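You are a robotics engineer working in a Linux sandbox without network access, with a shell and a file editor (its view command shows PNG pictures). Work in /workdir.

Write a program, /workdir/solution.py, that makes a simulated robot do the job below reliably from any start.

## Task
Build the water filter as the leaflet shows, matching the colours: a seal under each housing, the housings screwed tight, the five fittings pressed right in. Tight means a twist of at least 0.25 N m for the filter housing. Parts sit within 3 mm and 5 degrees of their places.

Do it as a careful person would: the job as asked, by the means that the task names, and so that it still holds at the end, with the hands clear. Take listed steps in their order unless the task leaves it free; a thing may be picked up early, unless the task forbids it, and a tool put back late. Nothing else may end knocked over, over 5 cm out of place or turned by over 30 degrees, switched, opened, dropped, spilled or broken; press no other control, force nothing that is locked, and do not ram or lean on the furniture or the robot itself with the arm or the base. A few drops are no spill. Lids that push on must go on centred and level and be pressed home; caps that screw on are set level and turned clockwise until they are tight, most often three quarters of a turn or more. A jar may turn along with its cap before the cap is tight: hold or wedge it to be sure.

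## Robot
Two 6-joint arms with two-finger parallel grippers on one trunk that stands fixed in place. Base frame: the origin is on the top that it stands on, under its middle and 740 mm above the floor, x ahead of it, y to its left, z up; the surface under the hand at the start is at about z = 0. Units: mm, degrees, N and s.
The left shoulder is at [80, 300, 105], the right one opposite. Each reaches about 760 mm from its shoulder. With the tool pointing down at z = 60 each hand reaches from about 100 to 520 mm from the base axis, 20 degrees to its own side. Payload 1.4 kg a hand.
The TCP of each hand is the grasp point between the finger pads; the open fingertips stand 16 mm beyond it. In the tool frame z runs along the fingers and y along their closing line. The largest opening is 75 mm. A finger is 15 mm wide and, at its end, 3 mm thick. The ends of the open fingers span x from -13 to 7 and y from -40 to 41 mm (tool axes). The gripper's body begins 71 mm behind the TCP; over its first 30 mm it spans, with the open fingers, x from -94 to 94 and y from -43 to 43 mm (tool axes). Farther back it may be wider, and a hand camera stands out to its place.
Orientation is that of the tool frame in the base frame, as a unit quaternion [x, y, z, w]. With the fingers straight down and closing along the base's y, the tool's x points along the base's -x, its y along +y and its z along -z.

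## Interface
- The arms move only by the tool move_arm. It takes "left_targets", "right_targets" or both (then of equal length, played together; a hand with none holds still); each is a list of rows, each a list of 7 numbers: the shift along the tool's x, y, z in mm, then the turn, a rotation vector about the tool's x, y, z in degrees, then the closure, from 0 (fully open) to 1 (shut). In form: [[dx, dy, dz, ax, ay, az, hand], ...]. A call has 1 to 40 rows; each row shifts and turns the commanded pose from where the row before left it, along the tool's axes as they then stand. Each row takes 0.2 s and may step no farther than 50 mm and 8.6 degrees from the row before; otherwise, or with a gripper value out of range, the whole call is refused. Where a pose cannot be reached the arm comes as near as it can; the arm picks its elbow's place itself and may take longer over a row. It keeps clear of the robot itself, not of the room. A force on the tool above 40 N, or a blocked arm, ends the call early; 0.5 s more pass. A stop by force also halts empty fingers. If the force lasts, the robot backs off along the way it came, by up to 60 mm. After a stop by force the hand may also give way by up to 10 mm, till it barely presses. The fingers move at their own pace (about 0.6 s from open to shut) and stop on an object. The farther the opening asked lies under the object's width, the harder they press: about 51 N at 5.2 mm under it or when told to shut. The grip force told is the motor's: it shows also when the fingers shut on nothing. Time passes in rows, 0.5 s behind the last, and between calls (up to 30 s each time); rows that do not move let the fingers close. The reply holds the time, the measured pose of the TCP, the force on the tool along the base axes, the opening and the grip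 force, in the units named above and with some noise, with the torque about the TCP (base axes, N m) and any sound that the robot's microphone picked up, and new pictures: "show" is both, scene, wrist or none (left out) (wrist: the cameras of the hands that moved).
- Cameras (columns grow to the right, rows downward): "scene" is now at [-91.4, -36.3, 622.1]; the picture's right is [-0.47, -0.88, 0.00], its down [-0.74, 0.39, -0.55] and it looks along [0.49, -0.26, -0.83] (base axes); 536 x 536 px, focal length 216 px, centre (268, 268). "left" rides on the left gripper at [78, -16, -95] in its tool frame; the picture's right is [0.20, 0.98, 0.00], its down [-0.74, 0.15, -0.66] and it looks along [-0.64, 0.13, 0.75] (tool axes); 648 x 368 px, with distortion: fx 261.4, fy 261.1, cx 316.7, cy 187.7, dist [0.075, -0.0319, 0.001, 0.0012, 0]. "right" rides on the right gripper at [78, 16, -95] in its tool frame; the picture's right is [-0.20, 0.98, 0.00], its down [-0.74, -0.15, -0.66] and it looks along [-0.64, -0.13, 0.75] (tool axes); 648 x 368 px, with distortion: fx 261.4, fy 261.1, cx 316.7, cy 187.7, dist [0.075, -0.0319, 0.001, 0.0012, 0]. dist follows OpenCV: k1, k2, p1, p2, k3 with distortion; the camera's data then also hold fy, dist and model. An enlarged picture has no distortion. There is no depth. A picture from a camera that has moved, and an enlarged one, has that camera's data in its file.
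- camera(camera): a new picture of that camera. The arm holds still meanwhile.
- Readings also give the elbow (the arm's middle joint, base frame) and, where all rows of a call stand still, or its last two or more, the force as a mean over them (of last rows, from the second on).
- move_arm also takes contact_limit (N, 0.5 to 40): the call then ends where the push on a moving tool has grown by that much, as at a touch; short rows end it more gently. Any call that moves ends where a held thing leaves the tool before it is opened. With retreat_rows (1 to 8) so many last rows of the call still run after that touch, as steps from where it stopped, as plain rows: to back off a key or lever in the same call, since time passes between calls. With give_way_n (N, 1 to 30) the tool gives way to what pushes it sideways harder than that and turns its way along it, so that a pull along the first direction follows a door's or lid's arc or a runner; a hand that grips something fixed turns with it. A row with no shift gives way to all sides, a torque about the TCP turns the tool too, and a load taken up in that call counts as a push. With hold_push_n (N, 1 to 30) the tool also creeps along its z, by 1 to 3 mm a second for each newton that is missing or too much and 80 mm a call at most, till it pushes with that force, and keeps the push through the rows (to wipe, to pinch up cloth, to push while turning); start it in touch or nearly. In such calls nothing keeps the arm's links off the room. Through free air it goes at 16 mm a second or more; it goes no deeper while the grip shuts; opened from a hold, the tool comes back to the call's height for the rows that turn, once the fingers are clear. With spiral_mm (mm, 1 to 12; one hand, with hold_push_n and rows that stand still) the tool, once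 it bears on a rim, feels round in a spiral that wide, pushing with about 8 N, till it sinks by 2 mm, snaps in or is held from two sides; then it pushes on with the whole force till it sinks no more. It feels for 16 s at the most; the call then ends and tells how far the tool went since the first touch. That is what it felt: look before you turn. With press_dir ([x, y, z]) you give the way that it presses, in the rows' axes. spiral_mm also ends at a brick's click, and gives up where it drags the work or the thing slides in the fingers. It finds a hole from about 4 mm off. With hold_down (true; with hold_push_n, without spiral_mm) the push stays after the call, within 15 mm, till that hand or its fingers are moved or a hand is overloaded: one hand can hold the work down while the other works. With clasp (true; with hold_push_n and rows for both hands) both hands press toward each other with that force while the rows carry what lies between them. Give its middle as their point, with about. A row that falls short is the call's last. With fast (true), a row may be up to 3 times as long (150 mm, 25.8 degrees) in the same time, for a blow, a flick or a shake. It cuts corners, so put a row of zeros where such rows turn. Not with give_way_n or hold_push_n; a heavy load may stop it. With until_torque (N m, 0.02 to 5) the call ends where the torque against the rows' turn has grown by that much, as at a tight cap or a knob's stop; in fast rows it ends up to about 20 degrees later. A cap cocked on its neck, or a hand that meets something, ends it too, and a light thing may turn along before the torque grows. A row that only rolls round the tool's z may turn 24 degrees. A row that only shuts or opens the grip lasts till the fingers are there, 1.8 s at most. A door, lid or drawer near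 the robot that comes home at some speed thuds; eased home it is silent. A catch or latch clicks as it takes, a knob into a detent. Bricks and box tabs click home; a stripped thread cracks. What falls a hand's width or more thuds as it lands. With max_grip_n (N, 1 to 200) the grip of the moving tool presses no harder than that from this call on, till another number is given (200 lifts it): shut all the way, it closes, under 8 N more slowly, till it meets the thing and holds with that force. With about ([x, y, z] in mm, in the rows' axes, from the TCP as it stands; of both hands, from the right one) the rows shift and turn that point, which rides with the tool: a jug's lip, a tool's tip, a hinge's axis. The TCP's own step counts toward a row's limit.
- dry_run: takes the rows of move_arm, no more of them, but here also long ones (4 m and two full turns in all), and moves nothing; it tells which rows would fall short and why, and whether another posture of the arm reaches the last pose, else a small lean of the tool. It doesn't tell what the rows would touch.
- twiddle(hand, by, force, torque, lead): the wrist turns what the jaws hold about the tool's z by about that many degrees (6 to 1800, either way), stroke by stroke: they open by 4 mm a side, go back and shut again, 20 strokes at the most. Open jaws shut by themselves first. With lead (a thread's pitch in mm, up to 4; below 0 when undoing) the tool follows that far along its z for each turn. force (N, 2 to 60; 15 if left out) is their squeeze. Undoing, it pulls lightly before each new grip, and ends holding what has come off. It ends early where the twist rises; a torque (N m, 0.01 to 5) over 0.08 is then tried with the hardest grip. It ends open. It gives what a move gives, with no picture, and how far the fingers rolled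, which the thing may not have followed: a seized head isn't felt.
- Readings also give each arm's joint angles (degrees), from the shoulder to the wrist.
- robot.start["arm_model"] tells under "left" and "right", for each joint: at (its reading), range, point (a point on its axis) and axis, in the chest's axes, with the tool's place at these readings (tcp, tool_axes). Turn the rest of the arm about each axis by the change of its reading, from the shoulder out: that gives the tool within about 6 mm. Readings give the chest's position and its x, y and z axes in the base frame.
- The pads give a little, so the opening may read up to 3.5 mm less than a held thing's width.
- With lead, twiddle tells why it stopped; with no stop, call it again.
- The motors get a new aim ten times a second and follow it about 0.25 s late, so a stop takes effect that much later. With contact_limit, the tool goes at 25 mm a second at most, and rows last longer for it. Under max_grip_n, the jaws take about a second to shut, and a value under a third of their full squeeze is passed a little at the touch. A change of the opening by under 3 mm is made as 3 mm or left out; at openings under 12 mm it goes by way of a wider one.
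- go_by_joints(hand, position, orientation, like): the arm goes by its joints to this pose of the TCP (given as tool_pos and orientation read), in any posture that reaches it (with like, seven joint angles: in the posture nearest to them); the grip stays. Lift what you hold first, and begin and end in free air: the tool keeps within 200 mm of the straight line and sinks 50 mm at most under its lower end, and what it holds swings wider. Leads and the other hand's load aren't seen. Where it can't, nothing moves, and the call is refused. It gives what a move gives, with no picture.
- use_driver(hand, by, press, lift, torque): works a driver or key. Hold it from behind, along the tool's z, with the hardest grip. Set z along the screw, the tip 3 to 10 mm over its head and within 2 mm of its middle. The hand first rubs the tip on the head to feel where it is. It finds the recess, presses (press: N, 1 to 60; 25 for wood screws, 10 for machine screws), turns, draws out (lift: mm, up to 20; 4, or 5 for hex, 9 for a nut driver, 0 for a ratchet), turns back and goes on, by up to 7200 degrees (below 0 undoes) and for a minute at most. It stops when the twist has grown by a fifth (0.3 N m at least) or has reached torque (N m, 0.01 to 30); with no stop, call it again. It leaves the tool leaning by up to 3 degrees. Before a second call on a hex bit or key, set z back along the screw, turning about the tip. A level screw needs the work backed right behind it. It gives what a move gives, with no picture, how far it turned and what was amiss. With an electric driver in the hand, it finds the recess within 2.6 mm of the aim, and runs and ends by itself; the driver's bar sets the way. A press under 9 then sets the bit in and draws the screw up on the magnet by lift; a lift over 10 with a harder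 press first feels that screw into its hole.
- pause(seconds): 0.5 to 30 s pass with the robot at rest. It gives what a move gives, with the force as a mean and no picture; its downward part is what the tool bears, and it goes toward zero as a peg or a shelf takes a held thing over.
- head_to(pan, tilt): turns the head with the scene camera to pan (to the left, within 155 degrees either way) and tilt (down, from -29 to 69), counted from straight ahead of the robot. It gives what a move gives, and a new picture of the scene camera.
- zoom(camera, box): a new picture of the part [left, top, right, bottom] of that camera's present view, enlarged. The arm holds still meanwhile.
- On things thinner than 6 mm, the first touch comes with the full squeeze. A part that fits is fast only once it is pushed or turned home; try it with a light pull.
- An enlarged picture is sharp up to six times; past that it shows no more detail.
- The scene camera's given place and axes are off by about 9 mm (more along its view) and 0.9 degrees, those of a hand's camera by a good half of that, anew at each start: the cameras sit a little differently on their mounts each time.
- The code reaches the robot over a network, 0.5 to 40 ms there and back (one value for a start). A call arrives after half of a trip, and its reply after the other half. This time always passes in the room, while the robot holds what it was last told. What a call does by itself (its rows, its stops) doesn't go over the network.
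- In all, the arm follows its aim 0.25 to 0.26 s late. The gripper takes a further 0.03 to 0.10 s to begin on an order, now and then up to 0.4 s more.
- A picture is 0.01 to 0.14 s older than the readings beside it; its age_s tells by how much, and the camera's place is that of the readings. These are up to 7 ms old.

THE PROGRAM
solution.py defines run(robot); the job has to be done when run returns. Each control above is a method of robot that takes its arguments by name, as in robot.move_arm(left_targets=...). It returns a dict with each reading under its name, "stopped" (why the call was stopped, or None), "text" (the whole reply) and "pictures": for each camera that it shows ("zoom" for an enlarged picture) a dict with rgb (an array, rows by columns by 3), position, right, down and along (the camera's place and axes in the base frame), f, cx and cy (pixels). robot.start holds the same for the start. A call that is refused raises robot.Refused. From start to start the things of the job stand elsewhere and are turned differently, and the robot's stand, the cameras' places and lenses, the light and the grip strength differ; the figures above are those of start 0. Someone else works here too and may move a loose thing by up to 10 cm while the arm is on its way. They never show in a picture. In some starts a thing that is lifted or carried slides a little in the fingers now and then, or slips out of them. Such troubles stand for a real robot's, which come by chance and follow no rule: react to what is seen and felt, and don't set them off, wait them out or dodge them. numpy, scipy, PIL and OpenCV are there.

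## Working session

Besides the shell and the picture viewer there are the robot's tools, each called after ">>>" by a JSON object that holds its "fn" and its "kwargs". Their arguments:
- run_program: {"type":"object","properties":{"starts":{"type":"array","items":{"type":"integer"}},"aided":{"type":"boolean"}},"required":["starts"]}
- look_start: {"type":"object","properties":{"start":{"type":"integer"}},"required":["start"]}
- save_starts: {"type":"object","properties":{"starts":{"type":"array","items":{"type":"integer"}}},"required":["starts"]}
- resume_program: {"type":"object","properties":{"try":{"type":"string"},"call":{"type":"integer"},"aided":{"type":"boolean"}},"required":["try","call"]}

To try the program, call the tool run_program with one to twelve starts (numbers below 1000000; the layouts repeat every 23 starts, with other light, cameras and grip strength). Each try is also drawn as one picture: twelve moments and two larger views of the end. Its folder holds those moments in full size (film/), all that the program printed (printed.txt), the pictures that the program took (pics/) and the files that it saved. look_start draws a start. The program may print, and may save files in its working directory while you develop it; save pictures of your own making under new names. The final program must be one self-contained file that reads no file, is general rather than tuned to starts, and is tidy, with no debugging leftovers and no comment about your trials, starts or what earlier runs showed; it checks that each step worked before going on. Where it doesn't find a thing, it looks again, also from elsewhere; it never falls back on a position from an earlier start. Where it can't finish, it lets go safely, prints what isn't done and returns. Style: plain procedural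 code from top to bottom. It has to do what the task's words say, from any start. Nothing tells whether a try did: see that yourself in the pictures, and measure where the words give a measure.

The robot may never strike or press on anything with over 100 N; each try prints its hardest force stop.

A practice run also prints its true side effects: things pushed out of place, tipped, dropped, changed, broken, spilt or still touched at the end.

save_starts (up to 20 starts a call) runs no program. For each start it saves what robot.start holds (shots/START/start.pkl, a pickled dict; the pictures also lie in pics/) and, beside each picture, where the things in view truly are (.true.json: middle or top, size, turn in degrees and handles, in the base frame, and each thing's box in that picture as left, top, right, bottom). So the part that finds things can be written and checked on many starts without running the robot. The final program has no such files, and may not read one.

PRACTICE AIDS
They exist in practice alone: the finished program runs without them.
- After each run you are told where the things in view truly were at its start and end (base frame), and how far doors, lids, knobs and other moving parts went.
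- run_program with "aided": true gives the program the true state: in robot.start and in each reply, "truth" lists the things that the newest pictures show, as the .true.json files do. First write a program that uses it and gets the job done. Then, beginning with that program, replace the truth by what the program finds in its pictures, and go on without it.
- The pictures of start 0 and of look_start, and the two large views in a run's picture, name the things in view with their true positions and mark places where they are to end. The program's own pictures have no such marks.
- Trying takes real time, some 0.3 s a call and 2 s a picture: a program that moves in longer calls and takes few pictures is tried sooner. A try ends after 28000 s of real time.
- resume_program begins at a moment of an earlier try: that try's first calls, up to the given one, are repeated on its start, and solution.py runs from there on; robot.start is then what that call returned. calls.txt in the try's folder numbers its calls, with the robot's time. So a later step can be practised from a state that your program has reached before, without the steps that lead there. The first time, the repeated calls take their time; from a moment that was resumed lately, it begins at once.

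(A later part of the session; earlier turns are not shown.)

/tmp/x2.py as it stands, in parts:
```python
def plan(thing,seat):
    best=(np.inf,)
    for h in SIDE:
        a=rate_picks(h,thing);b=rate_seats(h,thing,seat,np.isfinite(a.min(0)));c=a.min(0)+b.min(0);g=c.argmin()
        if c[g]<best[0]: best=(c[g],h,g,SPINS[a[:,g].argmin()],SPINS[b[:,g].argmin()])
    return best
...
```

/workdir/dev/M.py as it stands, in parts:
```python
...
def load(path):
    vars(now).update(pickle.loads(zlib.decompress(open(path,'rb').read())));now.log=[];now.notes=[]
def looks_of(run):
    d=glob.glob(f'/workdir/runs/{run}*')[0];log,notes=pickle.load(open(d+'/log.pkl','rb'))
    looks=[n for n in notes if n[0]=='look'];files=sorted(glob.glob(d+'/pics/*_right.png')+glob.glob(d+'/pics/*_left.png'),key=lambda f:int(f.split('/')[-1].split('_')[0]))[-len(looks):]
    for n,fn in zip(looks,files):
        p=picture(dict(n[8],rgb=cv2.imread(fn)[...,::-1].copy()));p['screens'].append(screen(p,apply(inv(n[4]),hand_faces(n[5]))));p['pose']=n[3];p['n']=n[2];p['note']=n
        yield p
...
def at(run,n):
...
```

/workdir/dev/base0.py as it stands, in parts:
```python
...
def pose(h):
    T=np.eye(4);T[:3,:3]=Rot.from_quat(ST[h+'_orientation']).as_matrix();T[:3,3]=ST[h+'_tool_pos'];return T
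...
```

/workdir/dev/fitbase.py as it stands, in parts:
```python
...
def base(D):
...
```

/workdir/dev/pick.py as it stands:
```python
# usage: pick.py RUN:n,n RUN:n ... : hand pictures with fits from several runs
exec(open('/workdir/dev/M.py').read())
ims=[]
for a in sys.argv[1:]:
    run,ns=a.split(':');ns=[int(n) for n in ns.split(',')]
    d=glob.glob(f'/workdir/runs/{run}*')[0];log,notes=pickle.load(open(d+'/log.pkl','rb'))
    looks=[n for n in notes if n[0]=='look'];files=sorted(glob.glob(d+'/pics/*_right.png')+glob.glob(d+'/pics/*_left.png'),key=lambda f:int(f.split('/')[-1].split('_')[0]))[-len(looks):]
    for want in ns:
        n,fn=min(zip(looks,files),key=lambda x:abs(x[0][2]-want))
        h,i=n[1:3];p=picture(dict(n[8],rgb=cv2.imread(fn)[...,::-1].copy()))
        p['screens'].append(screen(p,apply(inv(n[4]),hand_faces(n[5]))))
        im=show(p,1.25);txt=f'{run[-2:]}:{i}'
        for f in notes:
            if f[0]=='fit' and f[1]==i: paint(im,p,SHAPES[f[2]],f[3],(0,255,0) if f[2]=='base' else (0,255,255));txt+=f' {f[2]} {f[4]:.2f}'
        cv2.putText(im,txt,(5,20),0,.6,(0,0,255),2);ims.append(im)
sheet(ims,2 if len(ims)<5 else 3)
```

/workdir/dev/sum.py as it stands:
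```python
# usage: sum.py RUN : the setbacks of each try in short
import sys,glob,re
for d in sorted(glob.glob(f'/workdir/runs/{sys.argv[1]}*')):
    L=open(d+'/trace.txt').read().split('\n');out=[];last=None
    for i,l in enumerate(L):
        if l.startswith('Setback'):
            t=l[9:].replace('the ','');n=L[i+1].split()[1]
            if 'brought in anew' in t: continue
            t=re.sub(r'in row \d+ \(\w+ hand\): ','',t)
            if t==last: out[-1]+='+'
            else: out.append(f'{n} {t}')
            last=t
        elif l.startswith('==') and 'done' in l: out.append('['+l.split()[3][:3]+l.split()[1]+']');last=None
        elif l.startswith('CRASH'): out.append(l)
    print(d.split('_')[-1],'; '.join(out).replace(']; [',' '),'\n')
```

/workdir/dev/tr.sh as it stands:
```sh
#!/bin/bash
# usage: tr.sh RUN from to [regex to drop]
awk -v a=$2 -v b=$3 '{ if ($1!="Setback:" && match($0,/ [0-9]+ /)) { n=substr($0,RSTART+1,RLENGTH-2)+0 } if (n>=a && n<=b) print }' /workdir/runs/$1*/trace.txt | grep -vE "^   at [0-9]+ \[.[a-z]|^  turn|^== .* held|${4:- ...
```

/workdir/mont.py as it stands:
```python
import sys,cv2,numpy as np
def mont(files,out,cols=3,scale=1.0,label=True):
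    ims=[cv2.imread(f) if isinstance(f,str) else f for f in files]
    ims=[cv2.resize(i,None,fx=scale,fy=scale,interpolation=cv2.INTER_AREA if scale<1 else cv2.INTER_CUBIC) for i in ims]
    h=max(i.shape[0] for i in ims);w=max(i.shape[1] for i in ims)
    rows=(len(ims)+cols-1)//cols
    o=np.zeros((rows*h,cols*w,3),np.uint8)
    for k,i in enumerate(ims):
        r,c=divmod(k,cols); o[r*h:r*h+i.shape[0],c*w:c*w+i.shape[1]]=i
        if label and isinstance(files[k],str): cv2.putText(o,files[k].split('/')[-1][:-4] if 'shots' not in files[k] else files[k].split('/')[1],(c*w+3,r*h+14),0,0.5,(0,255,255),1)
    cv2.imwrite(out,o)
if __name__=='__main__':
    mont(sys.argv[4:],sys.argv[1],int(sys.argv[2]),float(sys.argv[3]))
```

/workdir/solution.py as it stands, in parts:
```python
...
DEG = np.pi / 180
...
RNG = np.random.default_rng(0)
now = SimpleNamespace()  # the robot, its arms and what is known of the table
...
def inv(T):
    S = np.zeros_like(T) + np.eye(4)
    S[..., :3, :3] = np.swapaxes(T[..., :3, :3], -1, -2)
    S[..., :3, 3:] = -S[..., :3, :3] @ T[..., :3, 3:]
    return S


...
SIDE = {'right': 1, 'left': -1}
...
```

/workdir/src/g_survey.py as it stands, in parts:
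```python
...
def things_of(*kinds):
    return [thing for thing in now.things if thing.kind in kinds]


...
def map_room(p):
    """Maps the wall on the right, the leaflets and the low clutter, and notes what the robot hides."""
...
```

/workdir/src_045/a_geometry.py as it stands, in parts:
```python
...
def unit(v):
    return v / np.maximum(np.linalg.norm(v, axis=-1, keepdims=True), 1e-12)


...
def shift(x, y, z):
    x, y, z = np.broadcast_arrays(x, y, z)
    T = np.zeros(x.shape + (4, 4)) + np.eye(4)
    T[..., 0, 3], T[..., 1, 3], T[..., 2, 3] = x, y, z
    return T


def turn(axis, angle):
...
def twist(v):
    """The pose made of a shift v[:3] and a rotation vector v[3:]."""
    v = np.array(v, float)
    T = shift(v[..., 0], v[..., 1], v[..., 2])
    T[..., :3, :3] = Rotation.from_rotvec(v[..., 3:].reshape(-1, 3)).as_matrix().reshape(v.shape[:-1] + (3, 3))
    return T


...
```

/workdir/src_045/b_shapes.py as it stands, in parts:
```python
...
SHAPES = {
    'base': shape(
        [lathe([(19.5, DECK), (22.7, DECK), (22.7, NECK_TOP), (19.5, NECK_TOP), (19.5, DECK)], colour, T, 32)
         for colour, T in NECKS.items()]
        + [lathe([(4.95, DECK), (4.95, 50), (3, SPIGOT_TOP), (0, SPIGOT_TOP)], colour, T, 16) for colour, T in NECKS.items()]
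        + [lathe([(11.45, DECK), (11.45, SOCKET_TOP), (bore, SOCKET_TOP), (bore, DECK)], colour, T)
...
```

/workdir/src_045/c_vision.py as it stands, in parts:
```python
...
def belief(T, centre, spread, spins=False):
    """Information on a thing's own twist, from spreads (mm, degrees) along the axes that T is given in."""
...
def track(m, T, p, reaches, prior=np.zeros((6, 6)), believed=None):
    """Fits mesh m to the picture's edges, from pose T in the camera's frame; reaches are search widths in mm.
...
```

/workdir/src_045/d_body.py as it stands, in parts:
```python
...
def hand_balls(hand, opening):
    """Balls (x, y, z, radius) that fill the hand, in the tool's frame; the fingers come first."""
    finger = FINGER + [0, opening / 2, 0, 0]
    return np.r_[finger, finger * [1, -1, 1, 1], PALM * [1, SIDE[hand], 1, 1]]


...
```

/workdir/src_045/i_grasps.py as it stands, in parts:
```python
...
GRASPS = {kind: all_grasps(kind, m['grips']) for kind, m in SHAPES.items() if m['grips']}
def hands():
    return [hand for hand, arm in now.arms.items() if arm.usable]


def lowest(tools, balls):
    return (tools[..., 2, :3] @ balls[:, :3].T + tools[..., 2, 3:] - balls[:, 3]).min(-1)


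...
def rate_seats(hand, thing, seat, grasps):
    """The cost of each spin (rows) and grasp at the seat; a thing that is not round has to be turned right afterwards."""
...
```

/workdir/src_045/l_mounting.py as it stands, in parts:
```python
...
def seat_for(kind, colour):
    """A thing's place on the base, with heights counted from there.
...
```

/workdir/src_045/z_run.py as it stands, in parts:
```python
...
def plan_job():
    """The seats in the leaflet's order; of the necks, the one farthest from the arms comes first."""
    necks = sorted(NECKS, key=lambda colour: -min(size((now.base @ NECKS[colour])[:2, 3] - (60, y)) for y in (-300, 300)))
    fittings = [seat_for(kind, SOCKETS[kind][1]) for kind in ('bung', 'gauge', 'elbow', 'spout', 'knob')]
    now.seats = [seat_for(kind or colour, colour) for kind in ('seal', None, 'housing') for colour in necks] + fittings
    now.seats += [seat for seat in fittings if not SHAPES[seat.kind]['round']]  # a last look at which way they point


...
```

View /tmp/a.png

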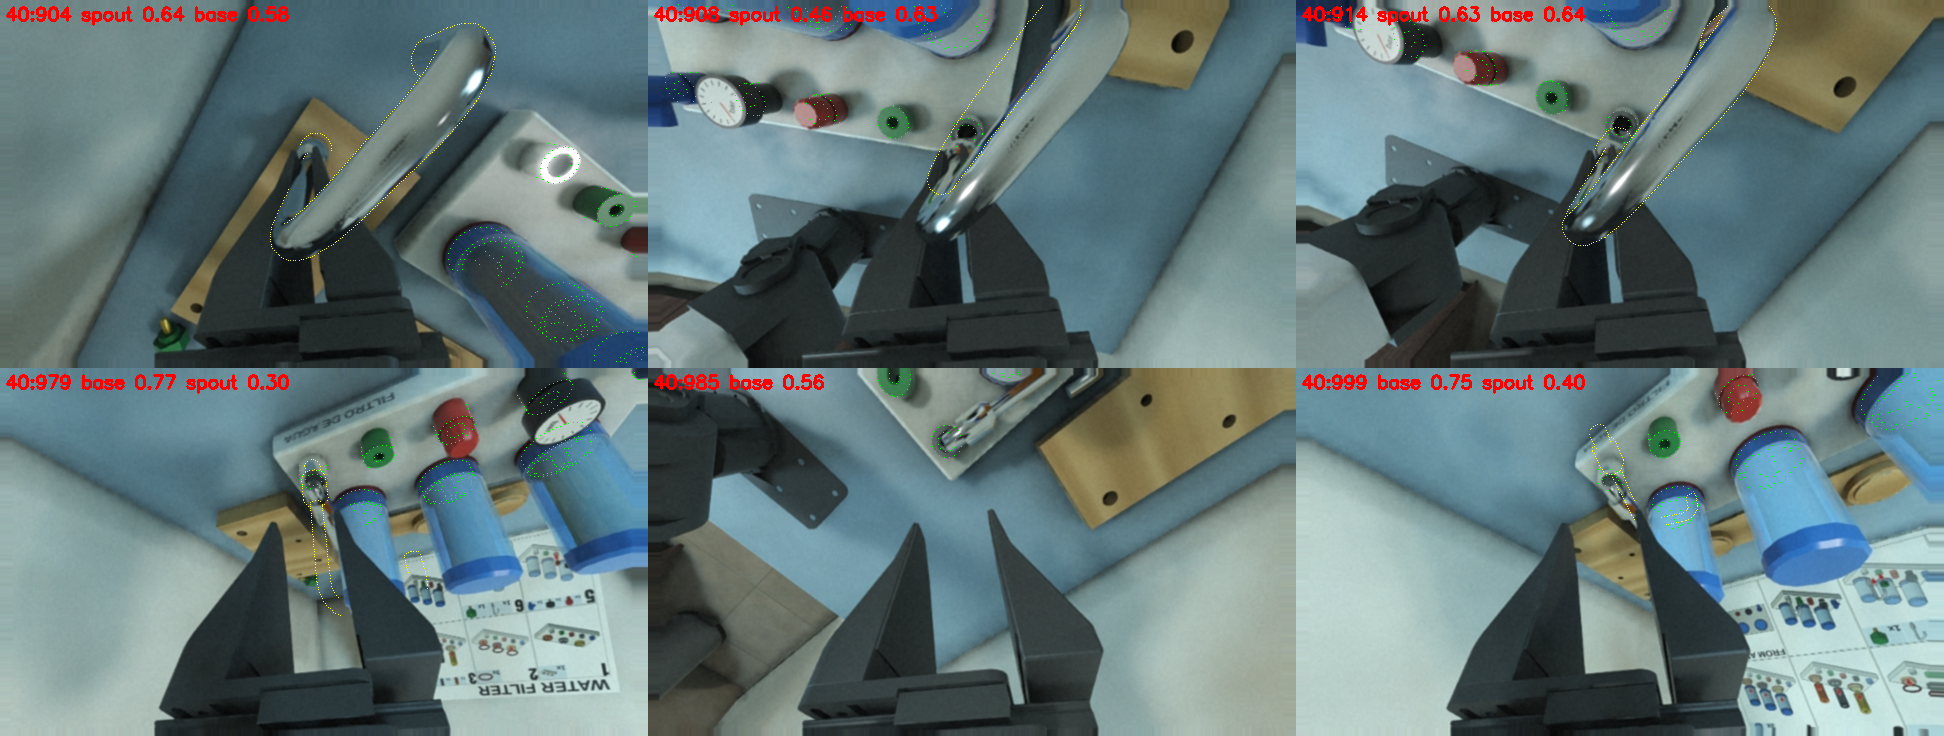

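```bash
cd /workdir && cat > dev/land.py <<'E'
import glob,re,sys
import numpy as np
for kind in sys.argv[1:]:
  for d in sorted(glob.glob('/workdir/runs/04[35]*')):
    L=open(d+'/trace.txt').read().split('\n');on=False;out=[]
    for i,l in enumerate(L):
        if l.startswith('SEAT'): on=l.split()[2]==kind; out+=['|S%s'%l.split()[1]]*on
        if on and l.startswith('  off'):
            v=[np.array(x.split(),float) for x in re.findall(r'\[([^\]]*)\]',l)]
            if v[1][2]<17.5 and v[3][2]>4: out.append('(%.1f %.1f %.1f f%.0f)'%(*v[1],v[3][2]))
        if on and l.startswith('  push') and 'True' in l: out.append('snap')
        if on and l.startswith('  measured'): out.append('m'+l.split('[')[1].split()[2]);on=False
    if out: print(d[-2:],' '.join(out)[:330])
E
python dev/land.py spout
```

```text
23 |S868 (2.5 -0.8 4.0 f14) snap m-0.6
25 |S907 (0.5 1.5 4.6 f11) snap m-2.1
26 |S782 (1.6 2.0 10.3 f16) (-0.2 2.2 13.5 f17) (-0.4 2.9 14.1 f19) (-1.7 4.1 14.2 f19) (-1.4 3.1 14.0 f19) (0.1 2.3 13.7 f19) (-0.8 3.6 13.9 f20) (-0.5 1.3 13.7 f20) (0.4 2.6 13.3 f19) (-1.9 2.5 13.9 f19) (-1.3 4.2 13.8 f18) (-2.0 2.3 13.5 f20) |S875 (0.5 4.0 14.5 f17) (-1.6 4.6 14.0 f19) (-1.9 4.4 13.9 f18) (-1.7 3.4 13.7 f18) (0
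27 |S833 |S839
35 |S793 (-1.1 -1.1 3.9 f14) snap m0.7
36 |S930 (0.6 0.3 4.8 f14) snap m0.4
38 |S1099 (-1.1 -1.3 4.2 f14) snap m0.1
39 |S852 (-1.4 1.8 4.1 f14) snap m-0.5
40 |S905 |S912 (3.2 0.1 11.9 f18) (-2.9 -0.1 13.6 f19) (5.6 3.3 12.7 f18) (-1.0 0.6 11.3 f19) (0.4 -0.2 11.1 f18) (-3.5 -2.2 11.3 f18) (3.0 0.9 10.7 f15) m5.2
41 |S778 (-0.1 -1.4 4.6 f13) snap m-1.6
42 |S1044 (-0.1 1.1 4.2 f12) snap m0.
44 |S715 (0.3 -0.4 5.2 f12) snap m-0.6
45 |S749 (-0.4 3.8 3.2 f14) snap m-0.4
46 |S752 (0.8 -0.5 6.6 f14) snap m0.5
```

```bash
cd /workdir && python dev/land.py knob elbow | cut -c1-170
```

```text
23 |S963 (0.2 0.2 4.4 f14) m4.3
25 |S1002 (-0.1 0.4 2.2 f14) m4.6
35 |S878 (1.0 -0.9 5.4 f15) snap m3.5
36 |S1030 (-0.8 -0.1 6.8 f14) snap m2.7
38 |S1193 (0.6 -0.6 6.4 f17) snap m2.1
39 |S914 (0.7 0.7 6.6 f12) snap m2.6
42 |S1108 (-0.7 -0.6 7.1 f14) snap m3.2
44 |S768 (1.1 0.1 7.9 f16) snap m2.9
45 |S869 (0.3 0.5 7.2 f13) snap m3.2
46 |S877 |S883 (-0.2 0.3 5.3 f15) m5.5
23 |S800 |S801 |S819 (1.1 2.5 6.3 f14) m6.6
25 |S840 (-0.1 -0.3 7.9 f12) m7.8
26 |S724 (0.1 0.8 6.9 f12) m5.8
27 |S782 (0.0 -0.0 6.3 f6) m4.5
34 |S1810 |S1818
35 |S736 (0.3 0.5 6.8 f11) m5.3
36 |S877 (1.2 -0.5 5.2 f14) snap m0.2
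38 |S1031 (0.4 -2.4 6.4 f14) m6.6
39 |S783 (0.5 -0.4 6.7 f10) m6.2
40 |S848 (1.2 -0.9 6.4 f13) m5.7
41 |S719 (0.1 0.7 7.3 f12) m5.7
42 |S975 (0.3 0.3 -1.7 f12) m5.7
44 |S663 (2.3 1.2 4.6 f12) m7.1
45 |S690 (0.0 0.7 6.8 f12) m5.7
46 |S690 (0.7 0.2 6.0 f14) snap m2.2
```

```bash
cd /workdir && dev/tr.sh 043_start26 772 800 | head -24;  dev/tr.sh 043_start27 826 850 | head -30; python dev/pick.py 043_start26:780,786,869 043_start27:832,841,922
```

```text
PLAN 772 spout 7.4 right [ 262.5 -414.2 34.5] [ 0.3 0. -1. ] [-14.5 0. 57.1] [-26.3 0. -9.5]
 seen 776 spout 0.51 0.52 [ 261.7 -415.8 34.5] [-0.8 -1.6 0. ] [-0. 0. 1.]
 at 779 [ 0.1 1.3 -0.1] [ 3.9 -0.9 1. ]
 grip 780 8.3 9.4 [ 0.4 0.3 -0.2] [ 3.2 -0.8 0.1]
 held 782 0.62 [-0.6 0.2 1.2] 1.0 8.3
SEAT 782 spout 6.1 285
 held 784 0.71 [-0.2 -0. -0.1] 0.3 8.3
 off 784 base 0.73 [-1. 0.5 0.5] [-0. -0.1 26.5] [0.2 0.3] [-1.1 -0.3 1.1]
 held 786 0.68 [ 0.7 -0.3 0.5] 1.0 8.3
 off 786 base 0.70 [-0.9 -0.5 0.4] [-1.6 3. 22.2] [ 0.7 -0.8] [0.2 0.8 0.4]
 held 790 0.62 [1.3 0.6 2.5] 10.2 8.5
 off 790 base 0.68 [-0.8 -1.4 -1.7] [ 1.6 2. 10.3] [-4.1 6.9] [-1.2 0.4 15.6]
 MISS 791 next [0. 0. 0.]
 held 793 0.63 [ 0.5 0.5 -1.1] 2.4 8.5
 off 793 base 0.64 [-2.6 0.3 -0.4] [ 3.9 -4.2 21. ] [-1. 2.2] [-1.8 1. -1.6]
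 held 798 0.68 [ 1.2 0.9 -0.8] 1.2 8.5
 off 798 base 0.62 [-0.1 -1.1 -2.2] [-0.2 2.2 13.5] [-1.3 0.3] [ 1.6 -1.6 17.3]
 MISS 799 next [ 0. -0.2 0. ]
 seen 828 spout 0.71 0.77 [ 146.3 -381.1 37.3] [ 0.2 -4.4 1.3] [-0. 0. 1.]
 at 830 [0.1 0.8 0.5] [ 2. 0.8 -0.2]
 grip 831 8.3 9.4 [0.5 0.4 0.6] [2.9 0.4 0.4]
 held 833 0.53 [-1.4 -0.2 -1. ] 1.0 8.3
SEAT 833 spout 7.8 120
 held 835 0.36 [-0.7 -0.7 -0.6] 11.3 8.3
 off 835 base 0.39 [-0.8 0.3 0.9] [-5.2 2.4 31.5] [ 4.9 -7.3] [ 1. -1.2 4.3]
Setback: the spout has slid in the fingers
 held 836 0.52 [ 0.5 -0.4 5. ] 8.5 8.3
Setback: the spout has to be brought in anew
 held 838 0.64 [-0.4 -0.2 -0.2] 0.7 8.3
SEAT 839 spout 6.6 135
 travel 840 7.4 [ 1. -1.4 2.7]
 held 841 0.63 [-0.6 0.8 -0.4] 2.2 8.3
 off 841 base 0.45 [ 0.6 -1.7 0.2] [-9.1 0.8 26.4] [ 2.3 -1.7] [ 1. -1.4 2.7]
 held 843 0.64 [0.3 0.3 0. ] 0.4 8.3
 off 843 base 0.47 [ 0.5 -2.1 0.4] [-8.4 2.6 26. ] [ 1.3 -1.1] [-3.4 -4.5 -1.8]
 held 846 0.62 [-0.1 -0. 0.1] 0.1 8.3
 off 846 base 0.51 [ 0.2 -2. -0.8] [-9.7 3.3 19.8] [ 0.6 -1.8] [-0.5 -1. 19.4]
 MISS 847 next [0. 0.2 0. ]
 held 849 0.64 [ 0.4 -0.5 -0.1] 0.9 8.3
 off 849 base 0.47 [ 0.3 -2.5 0.2] [-9.8 3.1 23.3] [ 2.3 -0.9] [-3.4 -2. -1.8]
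```

View /tmp/a.png

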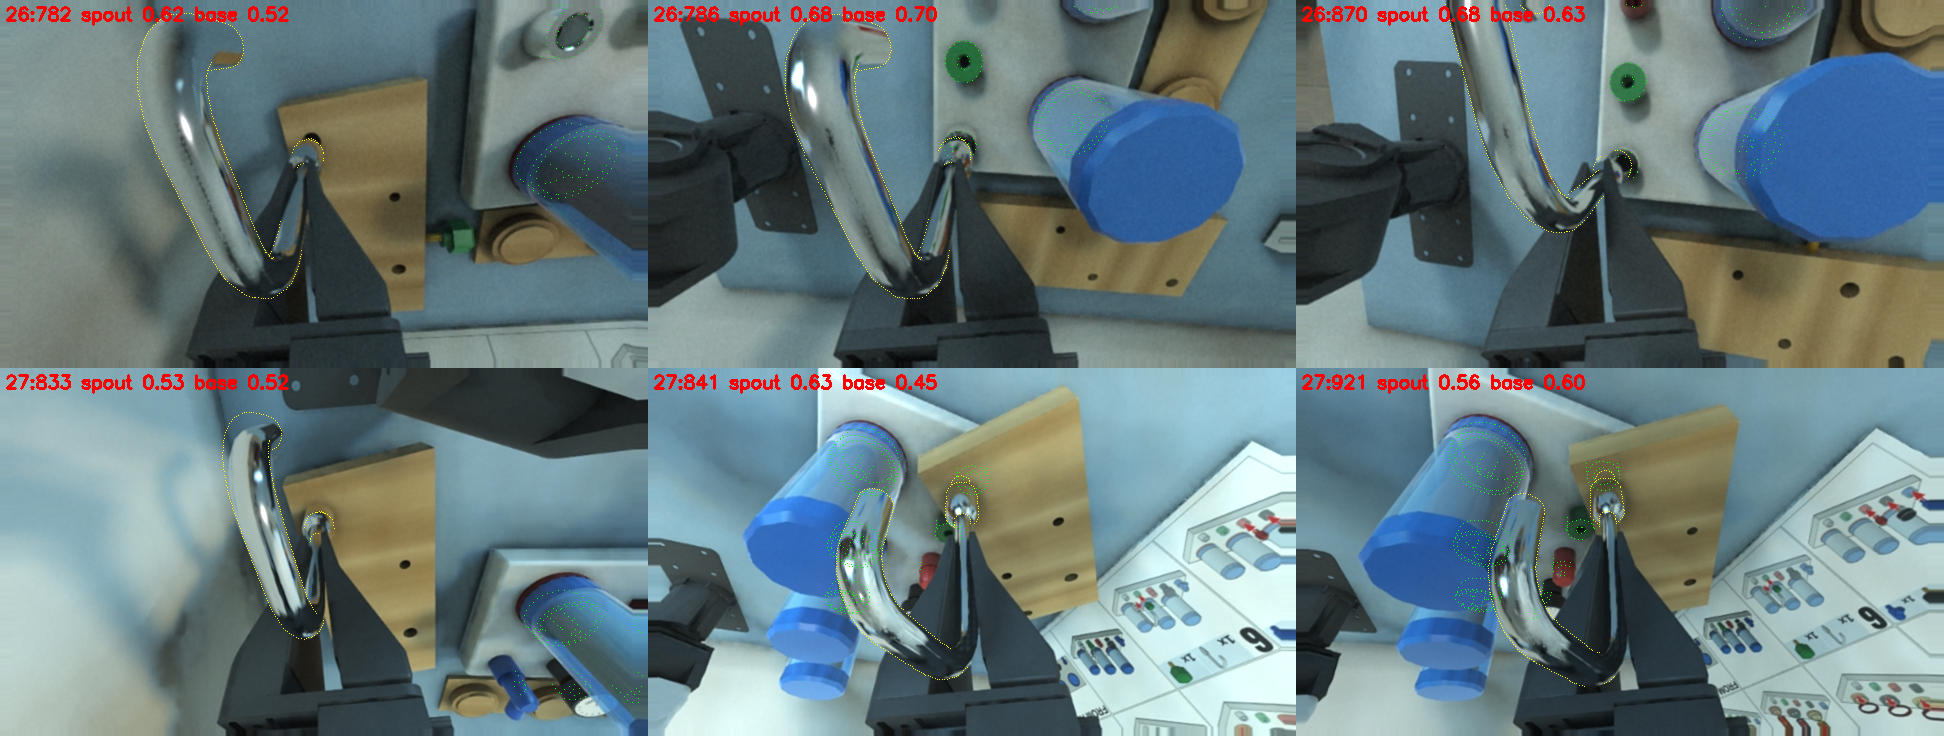

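```bash
cd /workdir && cat >> dev/M.py <<'E'
def prepared_n(run):
    d=glob.glob('/workdir/runs/'+run+'*')[0]
    return [int(l.split()[1]) for l in open(d+'/trace.txt') if l.startswith('==') and 'prepared' in l][0]
def at_clean(run,n):
    """the state before call n, with the room map as it was when the job was prepared"""
    at(run,prepared_n(run));map_room(now.scene);keep={k:getattr(now,k) for k in ('fields','unseen','wall','scene')}
    f=at(run,n);vars(now).update(keep);now.failures=[]
    for t in now.things: t.trouble=dict.fromkeys(SIDE,0)
    return f
def last_fit(run,n,kind):
    d=glob.glob('/workdir/runs/'+run+'*')[0];log,notes=pickle.load(open(d+'/log.pkl','rb'))
    f=[x for x in notes if x[0]=='fit' and x[2]==kind and x[1]<=n][-1];l=[x for x in notes if x[0]=='look' and x[2]==f[1]][0]
    return l[3]@f[3]
def tell(plan): 
    print('   plan',plan and (round(plan.cost,1),plan.hand,'relay'*(plan.place is not None),'odd'*plan.grasp.odd,inv(plan.grasp.tool)[:3,2],inv(plan.grasp.tool)[:3,3]))
E
dev/tr.sh 043_start26 960 1320 "held|off|MISS|^ at|grip" | head -60; python dev/sum.py 043_start28; python dev/sum.py 043_start30;  python dev/sum.py 045_start36; python dev/sum.py 045_start41
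```

```text
Setback: the spout does not go in
Setback: the spout has to be brought in anew
 LAY 976 8.2 [ 480.7 -268.4 7.9] [-0.4 0.3 0.9]
 seen 982 spout 0.43 0.70 [ 460.5 -263.3 10.6] [ -9.6 -1.9 -18.7] [-1. -0.1 -0.1]
PLAN 983 spout 54.4 right [ 460.5 -263.3 10.6] relay [ 1. 0. -0.] [-29. 0. 8.] [ 0 0 -28]
 seen 986 spout 0.56 0.88 [ 453.3 -262.9 10.4] [-7.2 0.3 -0.3] [-1. 0. -0.1]
 at 989 [-0.3 0.2 -1.5] [ 0.6 -0.3 1.6]
 LAY 992 41.1 [179.3 103.1 11.3] [-1. -0.1 0.2]
 seen 998 spout 0.45 0.90 [158.5 95.5 10.7] [ 3.6 -6.2 -6.3] [-1. 0.1 -0.1]
PLAN 999 spout 48.9 left [158.5 95.5 10.7] relay [-1. 0. 0.] [29. 0. 8.] [ 0 0 -28]
 seen 1004 spout 0.48 0.94 [157. 95. 11.5] [-1.5 -0.5 0.8] [-1. 0.1 -0. ]
 at 1007 [ 0.6 -0.5 0.7] [-0.5 -0.2 0.4]
 LAY 1010 49.6 [149.5 111. 11.9] [-1. -0.1 -0.1]
 seen 1016 spout 0.53 0.91 [117.9 110.2 10.6] [-6.7 1.6 0. ] [-1. -0.1 -0.1]
PLAN 1017 spout 49.9 left [117.9 110.2 10.6] relay [ 1. 0. -0.] [-29. 0. 8.] [ 0 0 -28]
 seen 1021 spout 0.66 0.93 [123.4 109.9 10.2] [ 5.5 -0.3 -0.4] [-1. -0.1 -0. ]
 at 1024 [-0.7 0.3 -0.5] [0.4 0.7 4.3]
 LAY 1027 53.3 [130.1 163.2 11.9] [-0.8 -0.6 -0.1]
 seen 1034 spout 0.65 0.95 [111.3 144.8 10.2] [ 0.5 -2.5 -0.3] [-0.8 -0.6 -0. ]
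PLAN 1035 spout 66.7 left [111.3 144.8 10.2] relay [ 1. 0. -0.2] [-28.6 -0. 13. ] [ 0 0 -33]
 seen 1039 spout 0.51 0.94 [112.3 144.8 10.5] [ 1. -0. 0.3] [-0.8 -0.6 -0. ]
 at 1041 [ 0.2 -1. -1.6] [-3.3 -0.6 4.9]
 LAY 1044 48.6 [117.1 35.5 11.9] [-0.1 1. -0.1]
 seen 1050 spout 0.64 0.92 [115.1 60.7 10.2] [ 0.2 0.3 -0.3] [-0.1 1. -0.1]
Setback: the spout cannot be brought to its place
PLAN 1052 spout 50.3 right [115.1 60.7 10.2] relay [-1. 0. 0.] [29. 0. 8.] [ 0 0 -28]
 seen 1056 spout 0.54 0.81 [117.9 67.1 10.8] [2.9 6.4 0.6] [-0.1 1. -0.1]
PLAN 1057 spout 51.3 right [117.9 67.1 10.8] relay [-1. 0. 0.] [29. 0. 8.] [ 0 0 -28]
 seen 1059 spout 0.63 0.92 [117.7 68.2 10.7] [-0.2 1. -0.1] [-0.1 1. -0.1]
PLAN 1060 spout 52.8 right [117.7 68.2 10.7] relay [-1. 0. 0.] [29. 0. 8.] [ 0 0 -28]
 seen 1062 spout 0.66 0.94 [117.3 69.9 10.8] [-0.5 1.7 0.1] [-0.1 1. -0. ]
 at 1066 [-0.2 0.5 -1.8] [0.2 2.9 4.7]
 LAY 1069 46.8 [ 164. -309.8 11.9] [ 0.3 -0.9 -0.1]
 seen 1075 spout 0.28 0.83 [ 172.3 -337.6 10. ] [ 0.3 -4.2 -0.5] [ 0.3 -0.9 -0.1]
 search 1084 right ['spout'] [ 232. -331.5 8.4] 120 of 537
 search 1086 right ['spout'] [458.5 31.3 8. ] 84 of 493
 search 1088 left ['spout'] [ 168.9 -176.1 9.6] 58 of 422
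 travel 1089 9.6 [-0.8 0.8 2.1]
 search 1091 right ['spout'] [ 193.7 -294.5 8.4] 219 of 735
 found spout 0.64 [ 162.4 -323.9 10.6] [ 0.3 -0.9 -0.1]
PLAN 1094 spout 50.4 right [ 162.4 -323.9 10.6] relay [-1. 0. 0.] [29. 0. 8.] [ 0 0 -28]
 seen 1097 spout 0.46 0.74 [ 162.4 -323.7 11.3] [-0. 0.2 0.7] [ 0.3 -0.9 -0. ]
 at 1101 [-0.1 -0.9 -0.1] [-0.8 0.1 1.7]
 LAY 1104 48.5 [106.7 15.9 11.9] [ 0.2 1. -0.1]
 seen 1110 spout 0.64 0.93 [112. 47.2 9.9] [ 0.4 6.8 -0.6] [ 0.2 1. -0.1]
PLAN 1111 spout 50.9 left [112. 47.2 9.9] relay [ 1. 0. -0.] [-29. 0. 8.] [ 0 0 -28]
 travel 1112 7.6 [ 1.1 -1. 2.4]
 seen 1115 spout 0.80 0.93 [108.9 38.3 10.1] [-3.2 -9. 0.2] [ 0.2 1. -0. ]
 at 1118 [ 0.3 0.2 -0.9] [-0.2 -0.2 3.2]
 LAY 1121 49.6 [128.2 -11.9 11.9] [-0.5 0.9 -0.1]
 seen 1127 spout 0.62 0.92 [115.9 9.5 10.2] [-0.4 -0.5 -0.4] [-0.5 0.9 -0.1]
PLAN 1128 spout 51.2 left [115.9 9.5 10.2] relay [ 1. 0. -0.2] [-28.6 -0. 13. ] [ 0 0 -33]
 seen 1132 spout 0.55 0.92 [119.3 2.2 10.6] [ 3.4 -7.3 0.4] [-0.5 0.9 -0. ]
 at 1134 [-0.4 -0.6 -1.3] [-1.4 -0.3 4.2]
 LAY 1137 47.6 [132.2 -5.4 11.9] [-0.6 0.8 -0.1]
 seen 1143 spout 0.50 0.90 [113.7 22.1 10.7] [-3.2 7.8 0.2] [-0.6 0.8 -0. ]
PLAN 1144 spout 51.5 left [113.7 22.1 10.7] relay [ 1. 0. -0.] [-29. 0. 8.] [ 0 0 -28]
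 seen 1148 spout 0.45 0.92 [113.7 22.2 10.6] [ 0. 0.1 -0.1] [-0.6 0.8 -0. ]
 at 1151 [-0.3 0.8 -0.3] [-0.5 -1. 4. ]
 LAY 1154 48.4 [113.9 -9.2 11.9] [ 0.2 1. -0.1]
start28 [sea83 sea105 sea125 yel145 bla171 ora192 hou309]; 341 base is not to be seen+++; [hou533]; 574 housing has caught on cartridge+; [hou747]; 755 fingers missed bung; 761 bung cannot be reached++++++++; 770 giving up on bung 

start30 [sea70 sea91]; 99 right arm was stopped held thing left tool; 100 seal has slipped out; 143 fingers missed seal++; [sea203 yel227 bla249 ora275]; 287 housing has slid in fingers; [hou419 hou599]; 617 fingers missed housing; 626 housing cannot be reached++++++++; 636 giving up on housing 

start36 [sea74 sea101 sea122 yel146 bla171 ora193 hou310]; 319 right arm could not reach a place; [hou491 hou633]; 644 right arm was stopped held thing left tool; 645 bung has slipped out; [bun717 gau742]; 752 fingers missed elbow++++++; [elb918 spo947 kno1043 elb1046 spo1062] 

start41 [sea90 sea109 sea129 yel151 bla174 ora193 hou314 hou464 hou598]; 645 right arm was stopped arm was blocked; [bun667 gau690 elb766 spo826]; 972 fingers missed knob+; 1019 left arm was stopped arm was blocked; 1047 fingers missed knob+++; 1120 knob cannot be reached; 1131 fingers missed knob+; 1142 giving up on knob 
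```

```bash
cd /workdir && cat >> dev/M.py <<'E'
def mounted_till(run,kind):
    """the prepared state with everything before this kind mounted; gives its seat"""
    at_clean(run,prepared_n(run));plan_job()
    for seat in now.seats:
        if seat.kind==kind: return seat
        loose=[t for t in things_of(seat.kind) if not t.seat]
        th=loose[0] if loose else SimpleNamespace(kind=seat.kind,trouble=dict.fromkeys(SIDE,0),doubtful=False)
        if not loose: now.things.append(th)
        th.seat=seat;seat.thing=th;th.pose=now.base@seat.pose@shift(0,0,5*(seat.kind=='housing'))
ALL=[d.split('/')[-1] for d in sorted(glob.glob('/workdir/runs/04[35]_*')) if any('prepared' in l for l in open(d+'/trace.txt'))]
E
cat > dev/lying.py <<'E'
exec(open('/workdir/dev/M.py').read())
G=GRASPS['spout'];rests=SHAPES['spout']['rests']
above=np.array([[lowest(r@g.tool,hand_balls('right',g.opening))>.5 for g in G] for r in rests]);print(len(G),above.sum(1))
own=np.array([g.cost for g in G])
def d(g): return '%s %s'%(inv(g.tool)[:3,2].round(1),(g.tool[:3,3]).round())
for run in ALL:
    seat=mounted_till(run,'spout');th=things_of('spout')
    if not th: continue
    th=th[0];out=[]
    for h in hands():
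        c=rate_seats(h,th,seat,G);cm=c.min(0)+own;k=np.where(above.any(0),cm,np.inf).argmin()
        out.append(f'{h[0]} any {cm.min():.1f} lying {cm[k] if above[:,k].any() else np.inf:.1f} spin {c[:,k].argmin()*15} '+d(G[k]))
    print(run[-2:],(now.base@seat.pose)[:2,3].round(),round(np.degrees(np.arctan2(now.base[1,0],now.base[0,0]))),' | '.join(out),flush=True)
E
python dev/lying.py
```

```text
640 [17 17]
23 [ 245. -436.] -89 r any 5.2 lying 12.6 spin 300 [ 0.8  0.  -0.6] [ 8.  0. 34.] | l any 67.2 lying inf spin 0 [-1.  0.  0.] [-8.  0. 29.]
24 [ 247. -225.] -91 r any 2.2 lying 13.2 spin 45 [ 0.8  0.  -0.6] [-10.   0.  35.] | l any 15.5 lying 19.4 spin 30 [-0.9  0.  -0.3] [-10.   0.  31.]
25 [ 247. -426.] -91 r any 3.1 lying 9.5 spin 300 [ 0.8  0.  -0.6] [10.  0. 35.] | l any 47.5 lying inf spin 0 [-1.  0.  0.] [-8.  0. 29.]
26 [ 227. -277.] -92 r any 2.4 lying 37.8 spin 30 [ 0.8  0.  -0.6] [-10.   0.  35.] | l any 14.6 lying 18.2 spin 30 [-0.9  0.  -0.3] [-10.   0.  31.]
27 [329.  -3.] 87 r any 4.8 lying 37.8 spin 30 [ 0.8  0.  -0.6] [-10.   0.  35.] | l any 3.1 lying 9.7 spin 345 [ 0.8  0.  -0.6] [10.  0. 35.]
28 [ 246. -330.] -89 r any 2.5 lying 36.9 spin 30 [ 0.8  0.  -0.6] [-10.   0.  35.] | l any 15.2 lying 18.9 spin 30 [-0.9  0.  -0.3] [-10.   0.  31.]
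29 [ 251. -187.] -91 r any 2.2 lying 9.5 spin 60 [ 0.8  0.  -0.6] [-10.   0.  35.] | l any 14.8 lying 18.5 spin 30 [-0.9  0.  -0.3] [-10.   0.  31.]
30 [ 246. -232.] -89 r any 2.2 lying 13.0 spin 45 [ 0.8  0.  -0.6] [-10.   0.  35.] | l any 14.8 lying 18.5 spin 30 [-0.9  0.  -0.3] [-10.   0.  31.]
31 [245.  -3.] 102 r any 5.1 lying 37.1 spin 30 [ 0.8  0.  -0.6] [-10.   0.  35.] | l any 5.6 lying 9.5 spin 315 [ 0.8  0.  -0.6] [10.  0. 35.]
32 [ 239. -271.] -90 r any 2.3 lying 37.9 spin 30 [ 0.8  0.  -0.6] [-10.   0.  35.] | l any 15.1 lying 18.8 spin 30 [-0.9  0.  -0.3] [-10.   0.  31.]
33 [ 257. -418.] -92 l any 21.4 lying 21.4 spin 15 [-0.9  0.  -0.3] [-12.   0.  31.]
34 [324. -11.] 87 r any 5.1 lying 16.7 spin 45 [ 0.8  0.  -0.6] [-10.   0.  35.] | l any 3.2 lying 9.5 spin 345 [ 0.8  0.  -0.6] [10.  0. 35.]
35 [ 246. -264.] -95 r any 2.2 lying 18.2 spin 330 [ 0.8  0.  -0.6] [ 8.  0. 34.] | l any 14.8 lying 18.5 spin 30 [-0.9  0.  -0.3] [-10.   0.  31.]
36 [112. -43.] 178 r any 5.7 lying inf spin 0 [-1.  0.  0.] [-8.  0. 29.] | l any 5.1 lying 13.6 spin 45 [ 0.8  0.  -0.6] [-10.   0.  35.]
37 [ 254. -230.] -89 r any 2.2 lying 13.0 spin 45 [ 0.8  0.  -0.6] [-10.   0.  35.] | l any 14.1 lying 19.1 spin 30 [-0.9  0.  -0.3] [-10.   0.  31.]
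38 [ 255. -225.] -90 r any 2.2 lying 13.3 spin 45 [ 0.8  0.  -0.6] [-10.   0.  35.] | l any 14.7 lying 18.3 spin 60 [-0.9  0.  -0.3] [-10.   0.  31.]
39 [ 260. -219.] -89 r any 2.2 lying 13.3 spin 45 [ 0.8  0.  -0.6] [-10.   0.  35.] | l any 13.7 lying 19.0 spin 60 [-0.9  0.  -0.3] [-10.   0.  31.]
40 [ 183. -433.] -92 r any 3.5 lying 10.4 spin 300 [ 0.8  0.  -0.6] [10.  0. 35.] | l any 27.1 lying 27.1 spin 15 [-0.9  0.  -0.3] [-10.   0.  31.]
41 [ 243. -240.] -94 r any 2.2 lying 13.4 spin 45 [ 0.8  0.  -0.6] [-10.   0.  35.] | l any 15.4 lying 19.2 spin 30 [-0.9  0.  -0.3] [-10.   0.  31.]
42 [ 96. -76.] 164 r any 5.1 lying 47.8 spin 45 [ 0.8  0.  -0.6] [10.  0. 35.] | l any 5.1 lying 14.0 spin 45 [ 0.8  0.  -0.6] [-10.   0.  35.]
43 [ 243. -322.] -90 r any 2.5 lying 37.0 spin 30 [ 0.8  0.  -0.6] [-10.   0.  35.] | l any 15.5 lying 21.5 spin 15 [-0.9  0.  -0.3] [-12.   0.  31.]
44 [ 239. -317.] -87 r any 2.5 lying 38.4 spin 30 [ 0.8  0.  -0.6] [-10.   0.  35.] | l any 15.1 lying 18.9 spin 30 [-0.9  0.  -0.3] [-10.   0.  31.]
45 [ 239. -226.] -90 r any 2.2 lying 13.4 spin 45 [ 0.8  0.  -0.6] [-10.   0.  35.] | l any 15.1 lying 18.9 spin 30 [-0.9  0.  -0.3] [-10.   0.  31.]
46 [ 243. -436.] -90 r any 5.4 lying 11.9 spin 300 [ 0.8  0.  -0.6] [ 8.  0. 34.] | l any 63.0 lying inf spin 0 [-1.  0.  0.] [-8.  0. 29.]
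```

```bash
cd /workdir && cat > /tmp/t.py <<'E'
exec(open('/workdir/dev/M.py').read())
m=SHAPES['spout']
def ideal(T):
    a=T[:3,2];b=unit(a*[1,0,1]);T=twist(np.r_[0,0,0,np.cross(a,b)])@T
    return shift(0,-T[1,3],0)@T
for run,lo,hi in (('045_start40',900,967),('043_start26',780,830),('045_start45',740,760),('045_start39',845,862)):
    d=glob.glob(f'/workdir/runs/{run}*')[0];log,notes=pickle.load(open(d+'/log.pkl','rb'));print(run)
    for p in looks_of(run):
        if p['n']>hi: break
        if p['n']<lo or p['note'][6]!='spout': continue
        eye=p['note'][4];f={x[2]:x for x in notes if x[0]=='fit' and x[1]==p['n']}
        H=eye@f['spout'][3];seat=eye@f['base'][3]@seat_for('spout','grey').pose
        best=[]
        for k in range(12):
            g=twist(RNG.normal(0,1,6)*[2,0,2,0,3*DEG,0]*(k>0))@ideal(H)@turn(2,RNG.normal(0,4*DEG)*(k>0))
            T,s,info=track(m,inv(eye)@g,p,[4,2.5,1.5,1,.6,.6],belief(g,inv(g)[:3,3],(6,.7,6,1,8,1),True))
            best.append((s,(inv(seat)@eye@T)[:3,3]))
        best.sort(key=lambda b:-b[0])
        print(p['n'],'y %.1f'%H[1,3],'axis',H[:3,2],'was %.2f'%f['spout'][4],(inv(seat)@H)[:3,3].round(1),'now %.2f'%best[0][0],best[0][1].round(1),np.std([b[1] for b in best[:6]],0).round(1))
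E
python /tmp/t.py
```

```text
045_start40
900 y 1.1 axis [ 0.26 -0.02 -0.96] was 0.68 [132.2  73.6  -2.2] now 0.71 [132.8  73.7  -2.3] [0.6 0.5 0.9]
904 y 1.8 axis [ 0.32 -0.03 -0.95] was 0.64 [129.8  75.1  -4.4] now 0.70 [129.5  77.   -4.2] [0.  0.1 0. ]
905 y 1.5 axis [ 0.33 -0.02 -0.94] was 0.65 [129.4  76.1  -4. ] now 0.68 [129.6  77.2  -3.9] [0.1 0.1 0. ]
908 y 1.5 axis [ 0.5  -0.02 -0.87] was 0.46 [  5.  -16.8   8.9] now 0.64 [ 0.6 -3.8 24.6] [2.3 7.2 5.8]
909 y 2.2 axis [ 0.5  -0.02 -0.87] was 0.55 [  5.4 -15.7  10.3] now 0.58 [  4.2 -19.   13. ] [1.8 4.6 1.5]
911 y 6.3 axis [ 0.31 -0.06 -0.95] was 0.49 [ 6.  -1.3 33. ] now 0.68 [ 3.2 -9.7 37.2] [1.3 3.  1.2]
914 y 6.3 axis [ 0.32 -0.07 -0.94] was 0.63 [ 2.2 -4.8 27.2] now 0.71 [  0.6 -11.3  29.8] [1.  1.3 0.2]
916 y 5.9 axis [ 0.31 -0.06 -0.95] was 0.62 [ 1.1 -1.6 21.4] now 0.71 [ 0.3 -9.1 23.4] [0.5 1.5 0.9]
921 y 6.7 axis [ 0.35 -0.07 -0.94] was 0.65 [-0.2  3.2 11.9] now 0.75 [-0.8 -7.5 15.7] [0.8 1.4 0.8]
924 y 7.0 axis [ 0.35 -0.08 -0.93] was 0.62 [ 3.3 -3.  20.3] now 0.72 [  2.4 -13.4  23.6] [1.2 1.7 0.6]
928 y 6.8 axis [ 0.37 -0.08 -0.93] was 0.60 [ 0.3 -2.9 13.6] now 0.71 [ -2.  -11.2  16.7] [1.2 1.2 2.7]
931 y 7.3 axis [ 0.38 -0.08 -0.92] was 0.61 [ 2.6 -0.2 19.8] now 0.69 [-0.1 -8.4 23.2] [2.6 3.7 1. ]
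935 y 7.0 axis [ 0.39 -0.08 -0.92] was 0.60 [-3.3  5.5 12.7] now 0.71 [-5.9 -1.7 15.8] [2.6 4.  0.8]
938 y 7.2 axis [ 0.39 -0.08 -0.92] was 0.60 [ 4.9 -3.7 20.8] now 0.67 [  1.6 -10.3  22.9] [1.6 2.1 1. ]
944 y 7.1 axis [ 0.42 -0.08 -0.91] was 0.62 [-0.4 -1.3 11.3] now 0.70 [-2.7 -9.6 14.7] [4.  5.7 2.3]
947 y 7.0 axis [ 0.42 -0.08 -0.9 ] was 0.66 [ 3.5 -0.7 21.8] now 0.73 [ 1.7 -9.5 25.9] [4.  5.8 3.5]
950 y 6.8 axis [ 0.43 -0.08 -0.9 ] was 0.72 [ 0.2  0.4 11.1] now 0.77 [-1.2 -8.4 15.2] [1.3 2.5 6.7]
953 y 7.0 axis [ 0.43 -0.08 -0.9 ] was 0.72 [ 4.2 -3.6 19.9] now 0.75 [  3.5 -13.8  24.6] [4.8 6.9 1.2]
959 y 7.3 axis [ 0.43 -0.08 -0.9 ] was 0.77 [ 2.4 -3.4 11.3] now 0.78 [  0.7 -13.1  16. ] [3.5 4.9 4.9]
962 y 7.1 axis [ 0.43 -0.08 -0.9 ] was 0.77 [ 4.1 -2.2 20.6] now 0.81 [  3.9 -12.7  25.4] [5.  6.8 1.5]
966 y 7.3 axis [ 0.44 -0.08 -0.89] was 0.71 [-0.9  3.  10.7] now 0.78 [-1.6 -7.7 15.2] [2.8 3.9 1. ]
043_start26
782 y -0.1 axis [ 0.24  0.01 -0.97] was 0.62 [136.9  42.9  -2. ] now 0.71 [137.   43.1  -2. ] [0.2 1.1 1.6]
784 y -0.1 axis [ 0.25  0.01 -0.97] was 0.71 [ 0.1 -0.1 26.5] now 0.75 [ 0.2 -0.  26.5] [0.4 0.2 1.5]
786 y -0.7 axis [ 0.23  0.01 -0.97] was 0.68 [-2.9 -1.7 22.2] now 0.73 [-1.2 -0.6 22.5] [1.  0.5 0.2]
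790 y 1.6 axis [ 0.4  -0.02 -0.92] was 0.62 [-2.   1.5 10.3] now 0.75 [-2.2  1.1 10.4] [0.7 0.1 0.4]
793 y 2.4 axis [ 0.44 -0.02 -0.9 ] was 0.63 [ 4.1  4.  21. ] now 0.77 [ 9.2  3.2 22.9] [1.3 0.4 0.9]
798 y 4.0 axis [ 0.45 -0.03 -0.89] was 0.68 [-2.1 -0.2 13.5] now 0.76 [ 7.6 -2.  16.6] [2.1 0.4 0.8]
801 y 4.7 axis [ 0.46 -0.04 -0.89] was 0.61 [ 1.6  2.2 21.9] now 0.75 [ 8.2 -0.9 22.5] [4.3 1.  1. ]
804 y 5.3 axis [ 0.46 -0.04 -0.89] was 0.64 [-2.8 -0.5 14.1] now 0.75 [ 7.1 -3.9 16.8] [1.3 0.3 0.7]
807 y 6.2 axis [ 0.47 -0.05 -0.88] was 0.65 [ 0.4  3.  19.7] now 0.75 [ 7.4 -2.  20.7] [1.3 0.3 0.4]
813 y 5.2 axis [ 0.46 -0.04 -0.88] was 0.72 [-4.  -1.8 14.2] now 0.79 [ 5.8 -4.8 16.8] [2.2 0.3 0.6]
816 y 5.1 axis [ 0.46 -0.04 -0.88] was 0.66 [ 0.8  1.2 19.1] now 0.74 [ 9.6 -2.2 20.9] [2.4 0.4 0.3]
822 y 5.0 axis [ 0.46 -0.04 -0.88] was 0.68 [-3.  -1.5 14. ] now 0.76 [ 6.9 -4.4 16.7] [1.  0.4 0.6]
825 y 5.3 axis [ 0.47 -0.04 -0.88] was 0.64 [ 2.5  2.2 20. ] now 0.73 [11.3 -1.2 22.2] [2.1 0.2 0.6]
045_start45
748 y -0.0 axis [ 0.26  0.01 -0.97] was 0.62 [137.1  43.1  -1.1] now 0.68 [137.2  42.9  -1.5] [0.3 1.6 3. ]
749 y 0.4 axis [ 0.25  0.01 -0.97] was 0.61 [136.6  43.3  -1.4] now 0.71 [136.7  43.1  -1.9] [0.1 0.1 0.1]
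751 y 0.8 axis [ 0.26  0.   -0.97] was 0.71 [ 1.4  1.2 26.4] now 0.75 [ 1.7  0.8 26.5] [1.  0.3 0.3]
753 y 0.9 axis [ 0.26 -0.   -0.97] was 0.71 [ 1.   0.5 22. ] now 0.78 [ 1.1 -0.2 22.1] [1.5 0.4 0.9]
757 y 1.4 axis [ 0.23 -0.   -0.97] was 0.74 [-3.8 -0.4  3.3] now 0.77 [-4.4 -1.1  2.9] [0.1 0.1 0.1]
045_start39
851 y -0.1 axis [ 0.25  0.01 -0.97] was 0.59 [129.1  30.4  -1.1] now 0.61 [129.2  30.2  -1.1] [0.3 0.3 1.6]
852 y -0.2 axis [ 0.25  0.01 -0.97] was 0.58 [129.1  30.2  -1.1] now 0.59 [129.2  30.1  -1.1] [0.4 0.4 1.8]
854 y -0.2 axis [ 0.26  0.01 -0.97] was 0.69 [ 1.3  1.  27.9] now 0.72 [ 1.6  1.  27.9] [0. 0. 0.]
856 y -0.6 axis [ 0.26  0.01 -0.97] was 0.70 [ 0.9 -0.1 22.8] now 0.72 [ 1.  -0.  22.8] [0.6 0.4 1. ]
861 y -0.7 axis [ 0.24  0.01 -0.97] was 0.69 [-1.8 -1.4  4.1] now 0.74 [-1.8 -1.4  4. ] [0.7 0.2 0.2]
```

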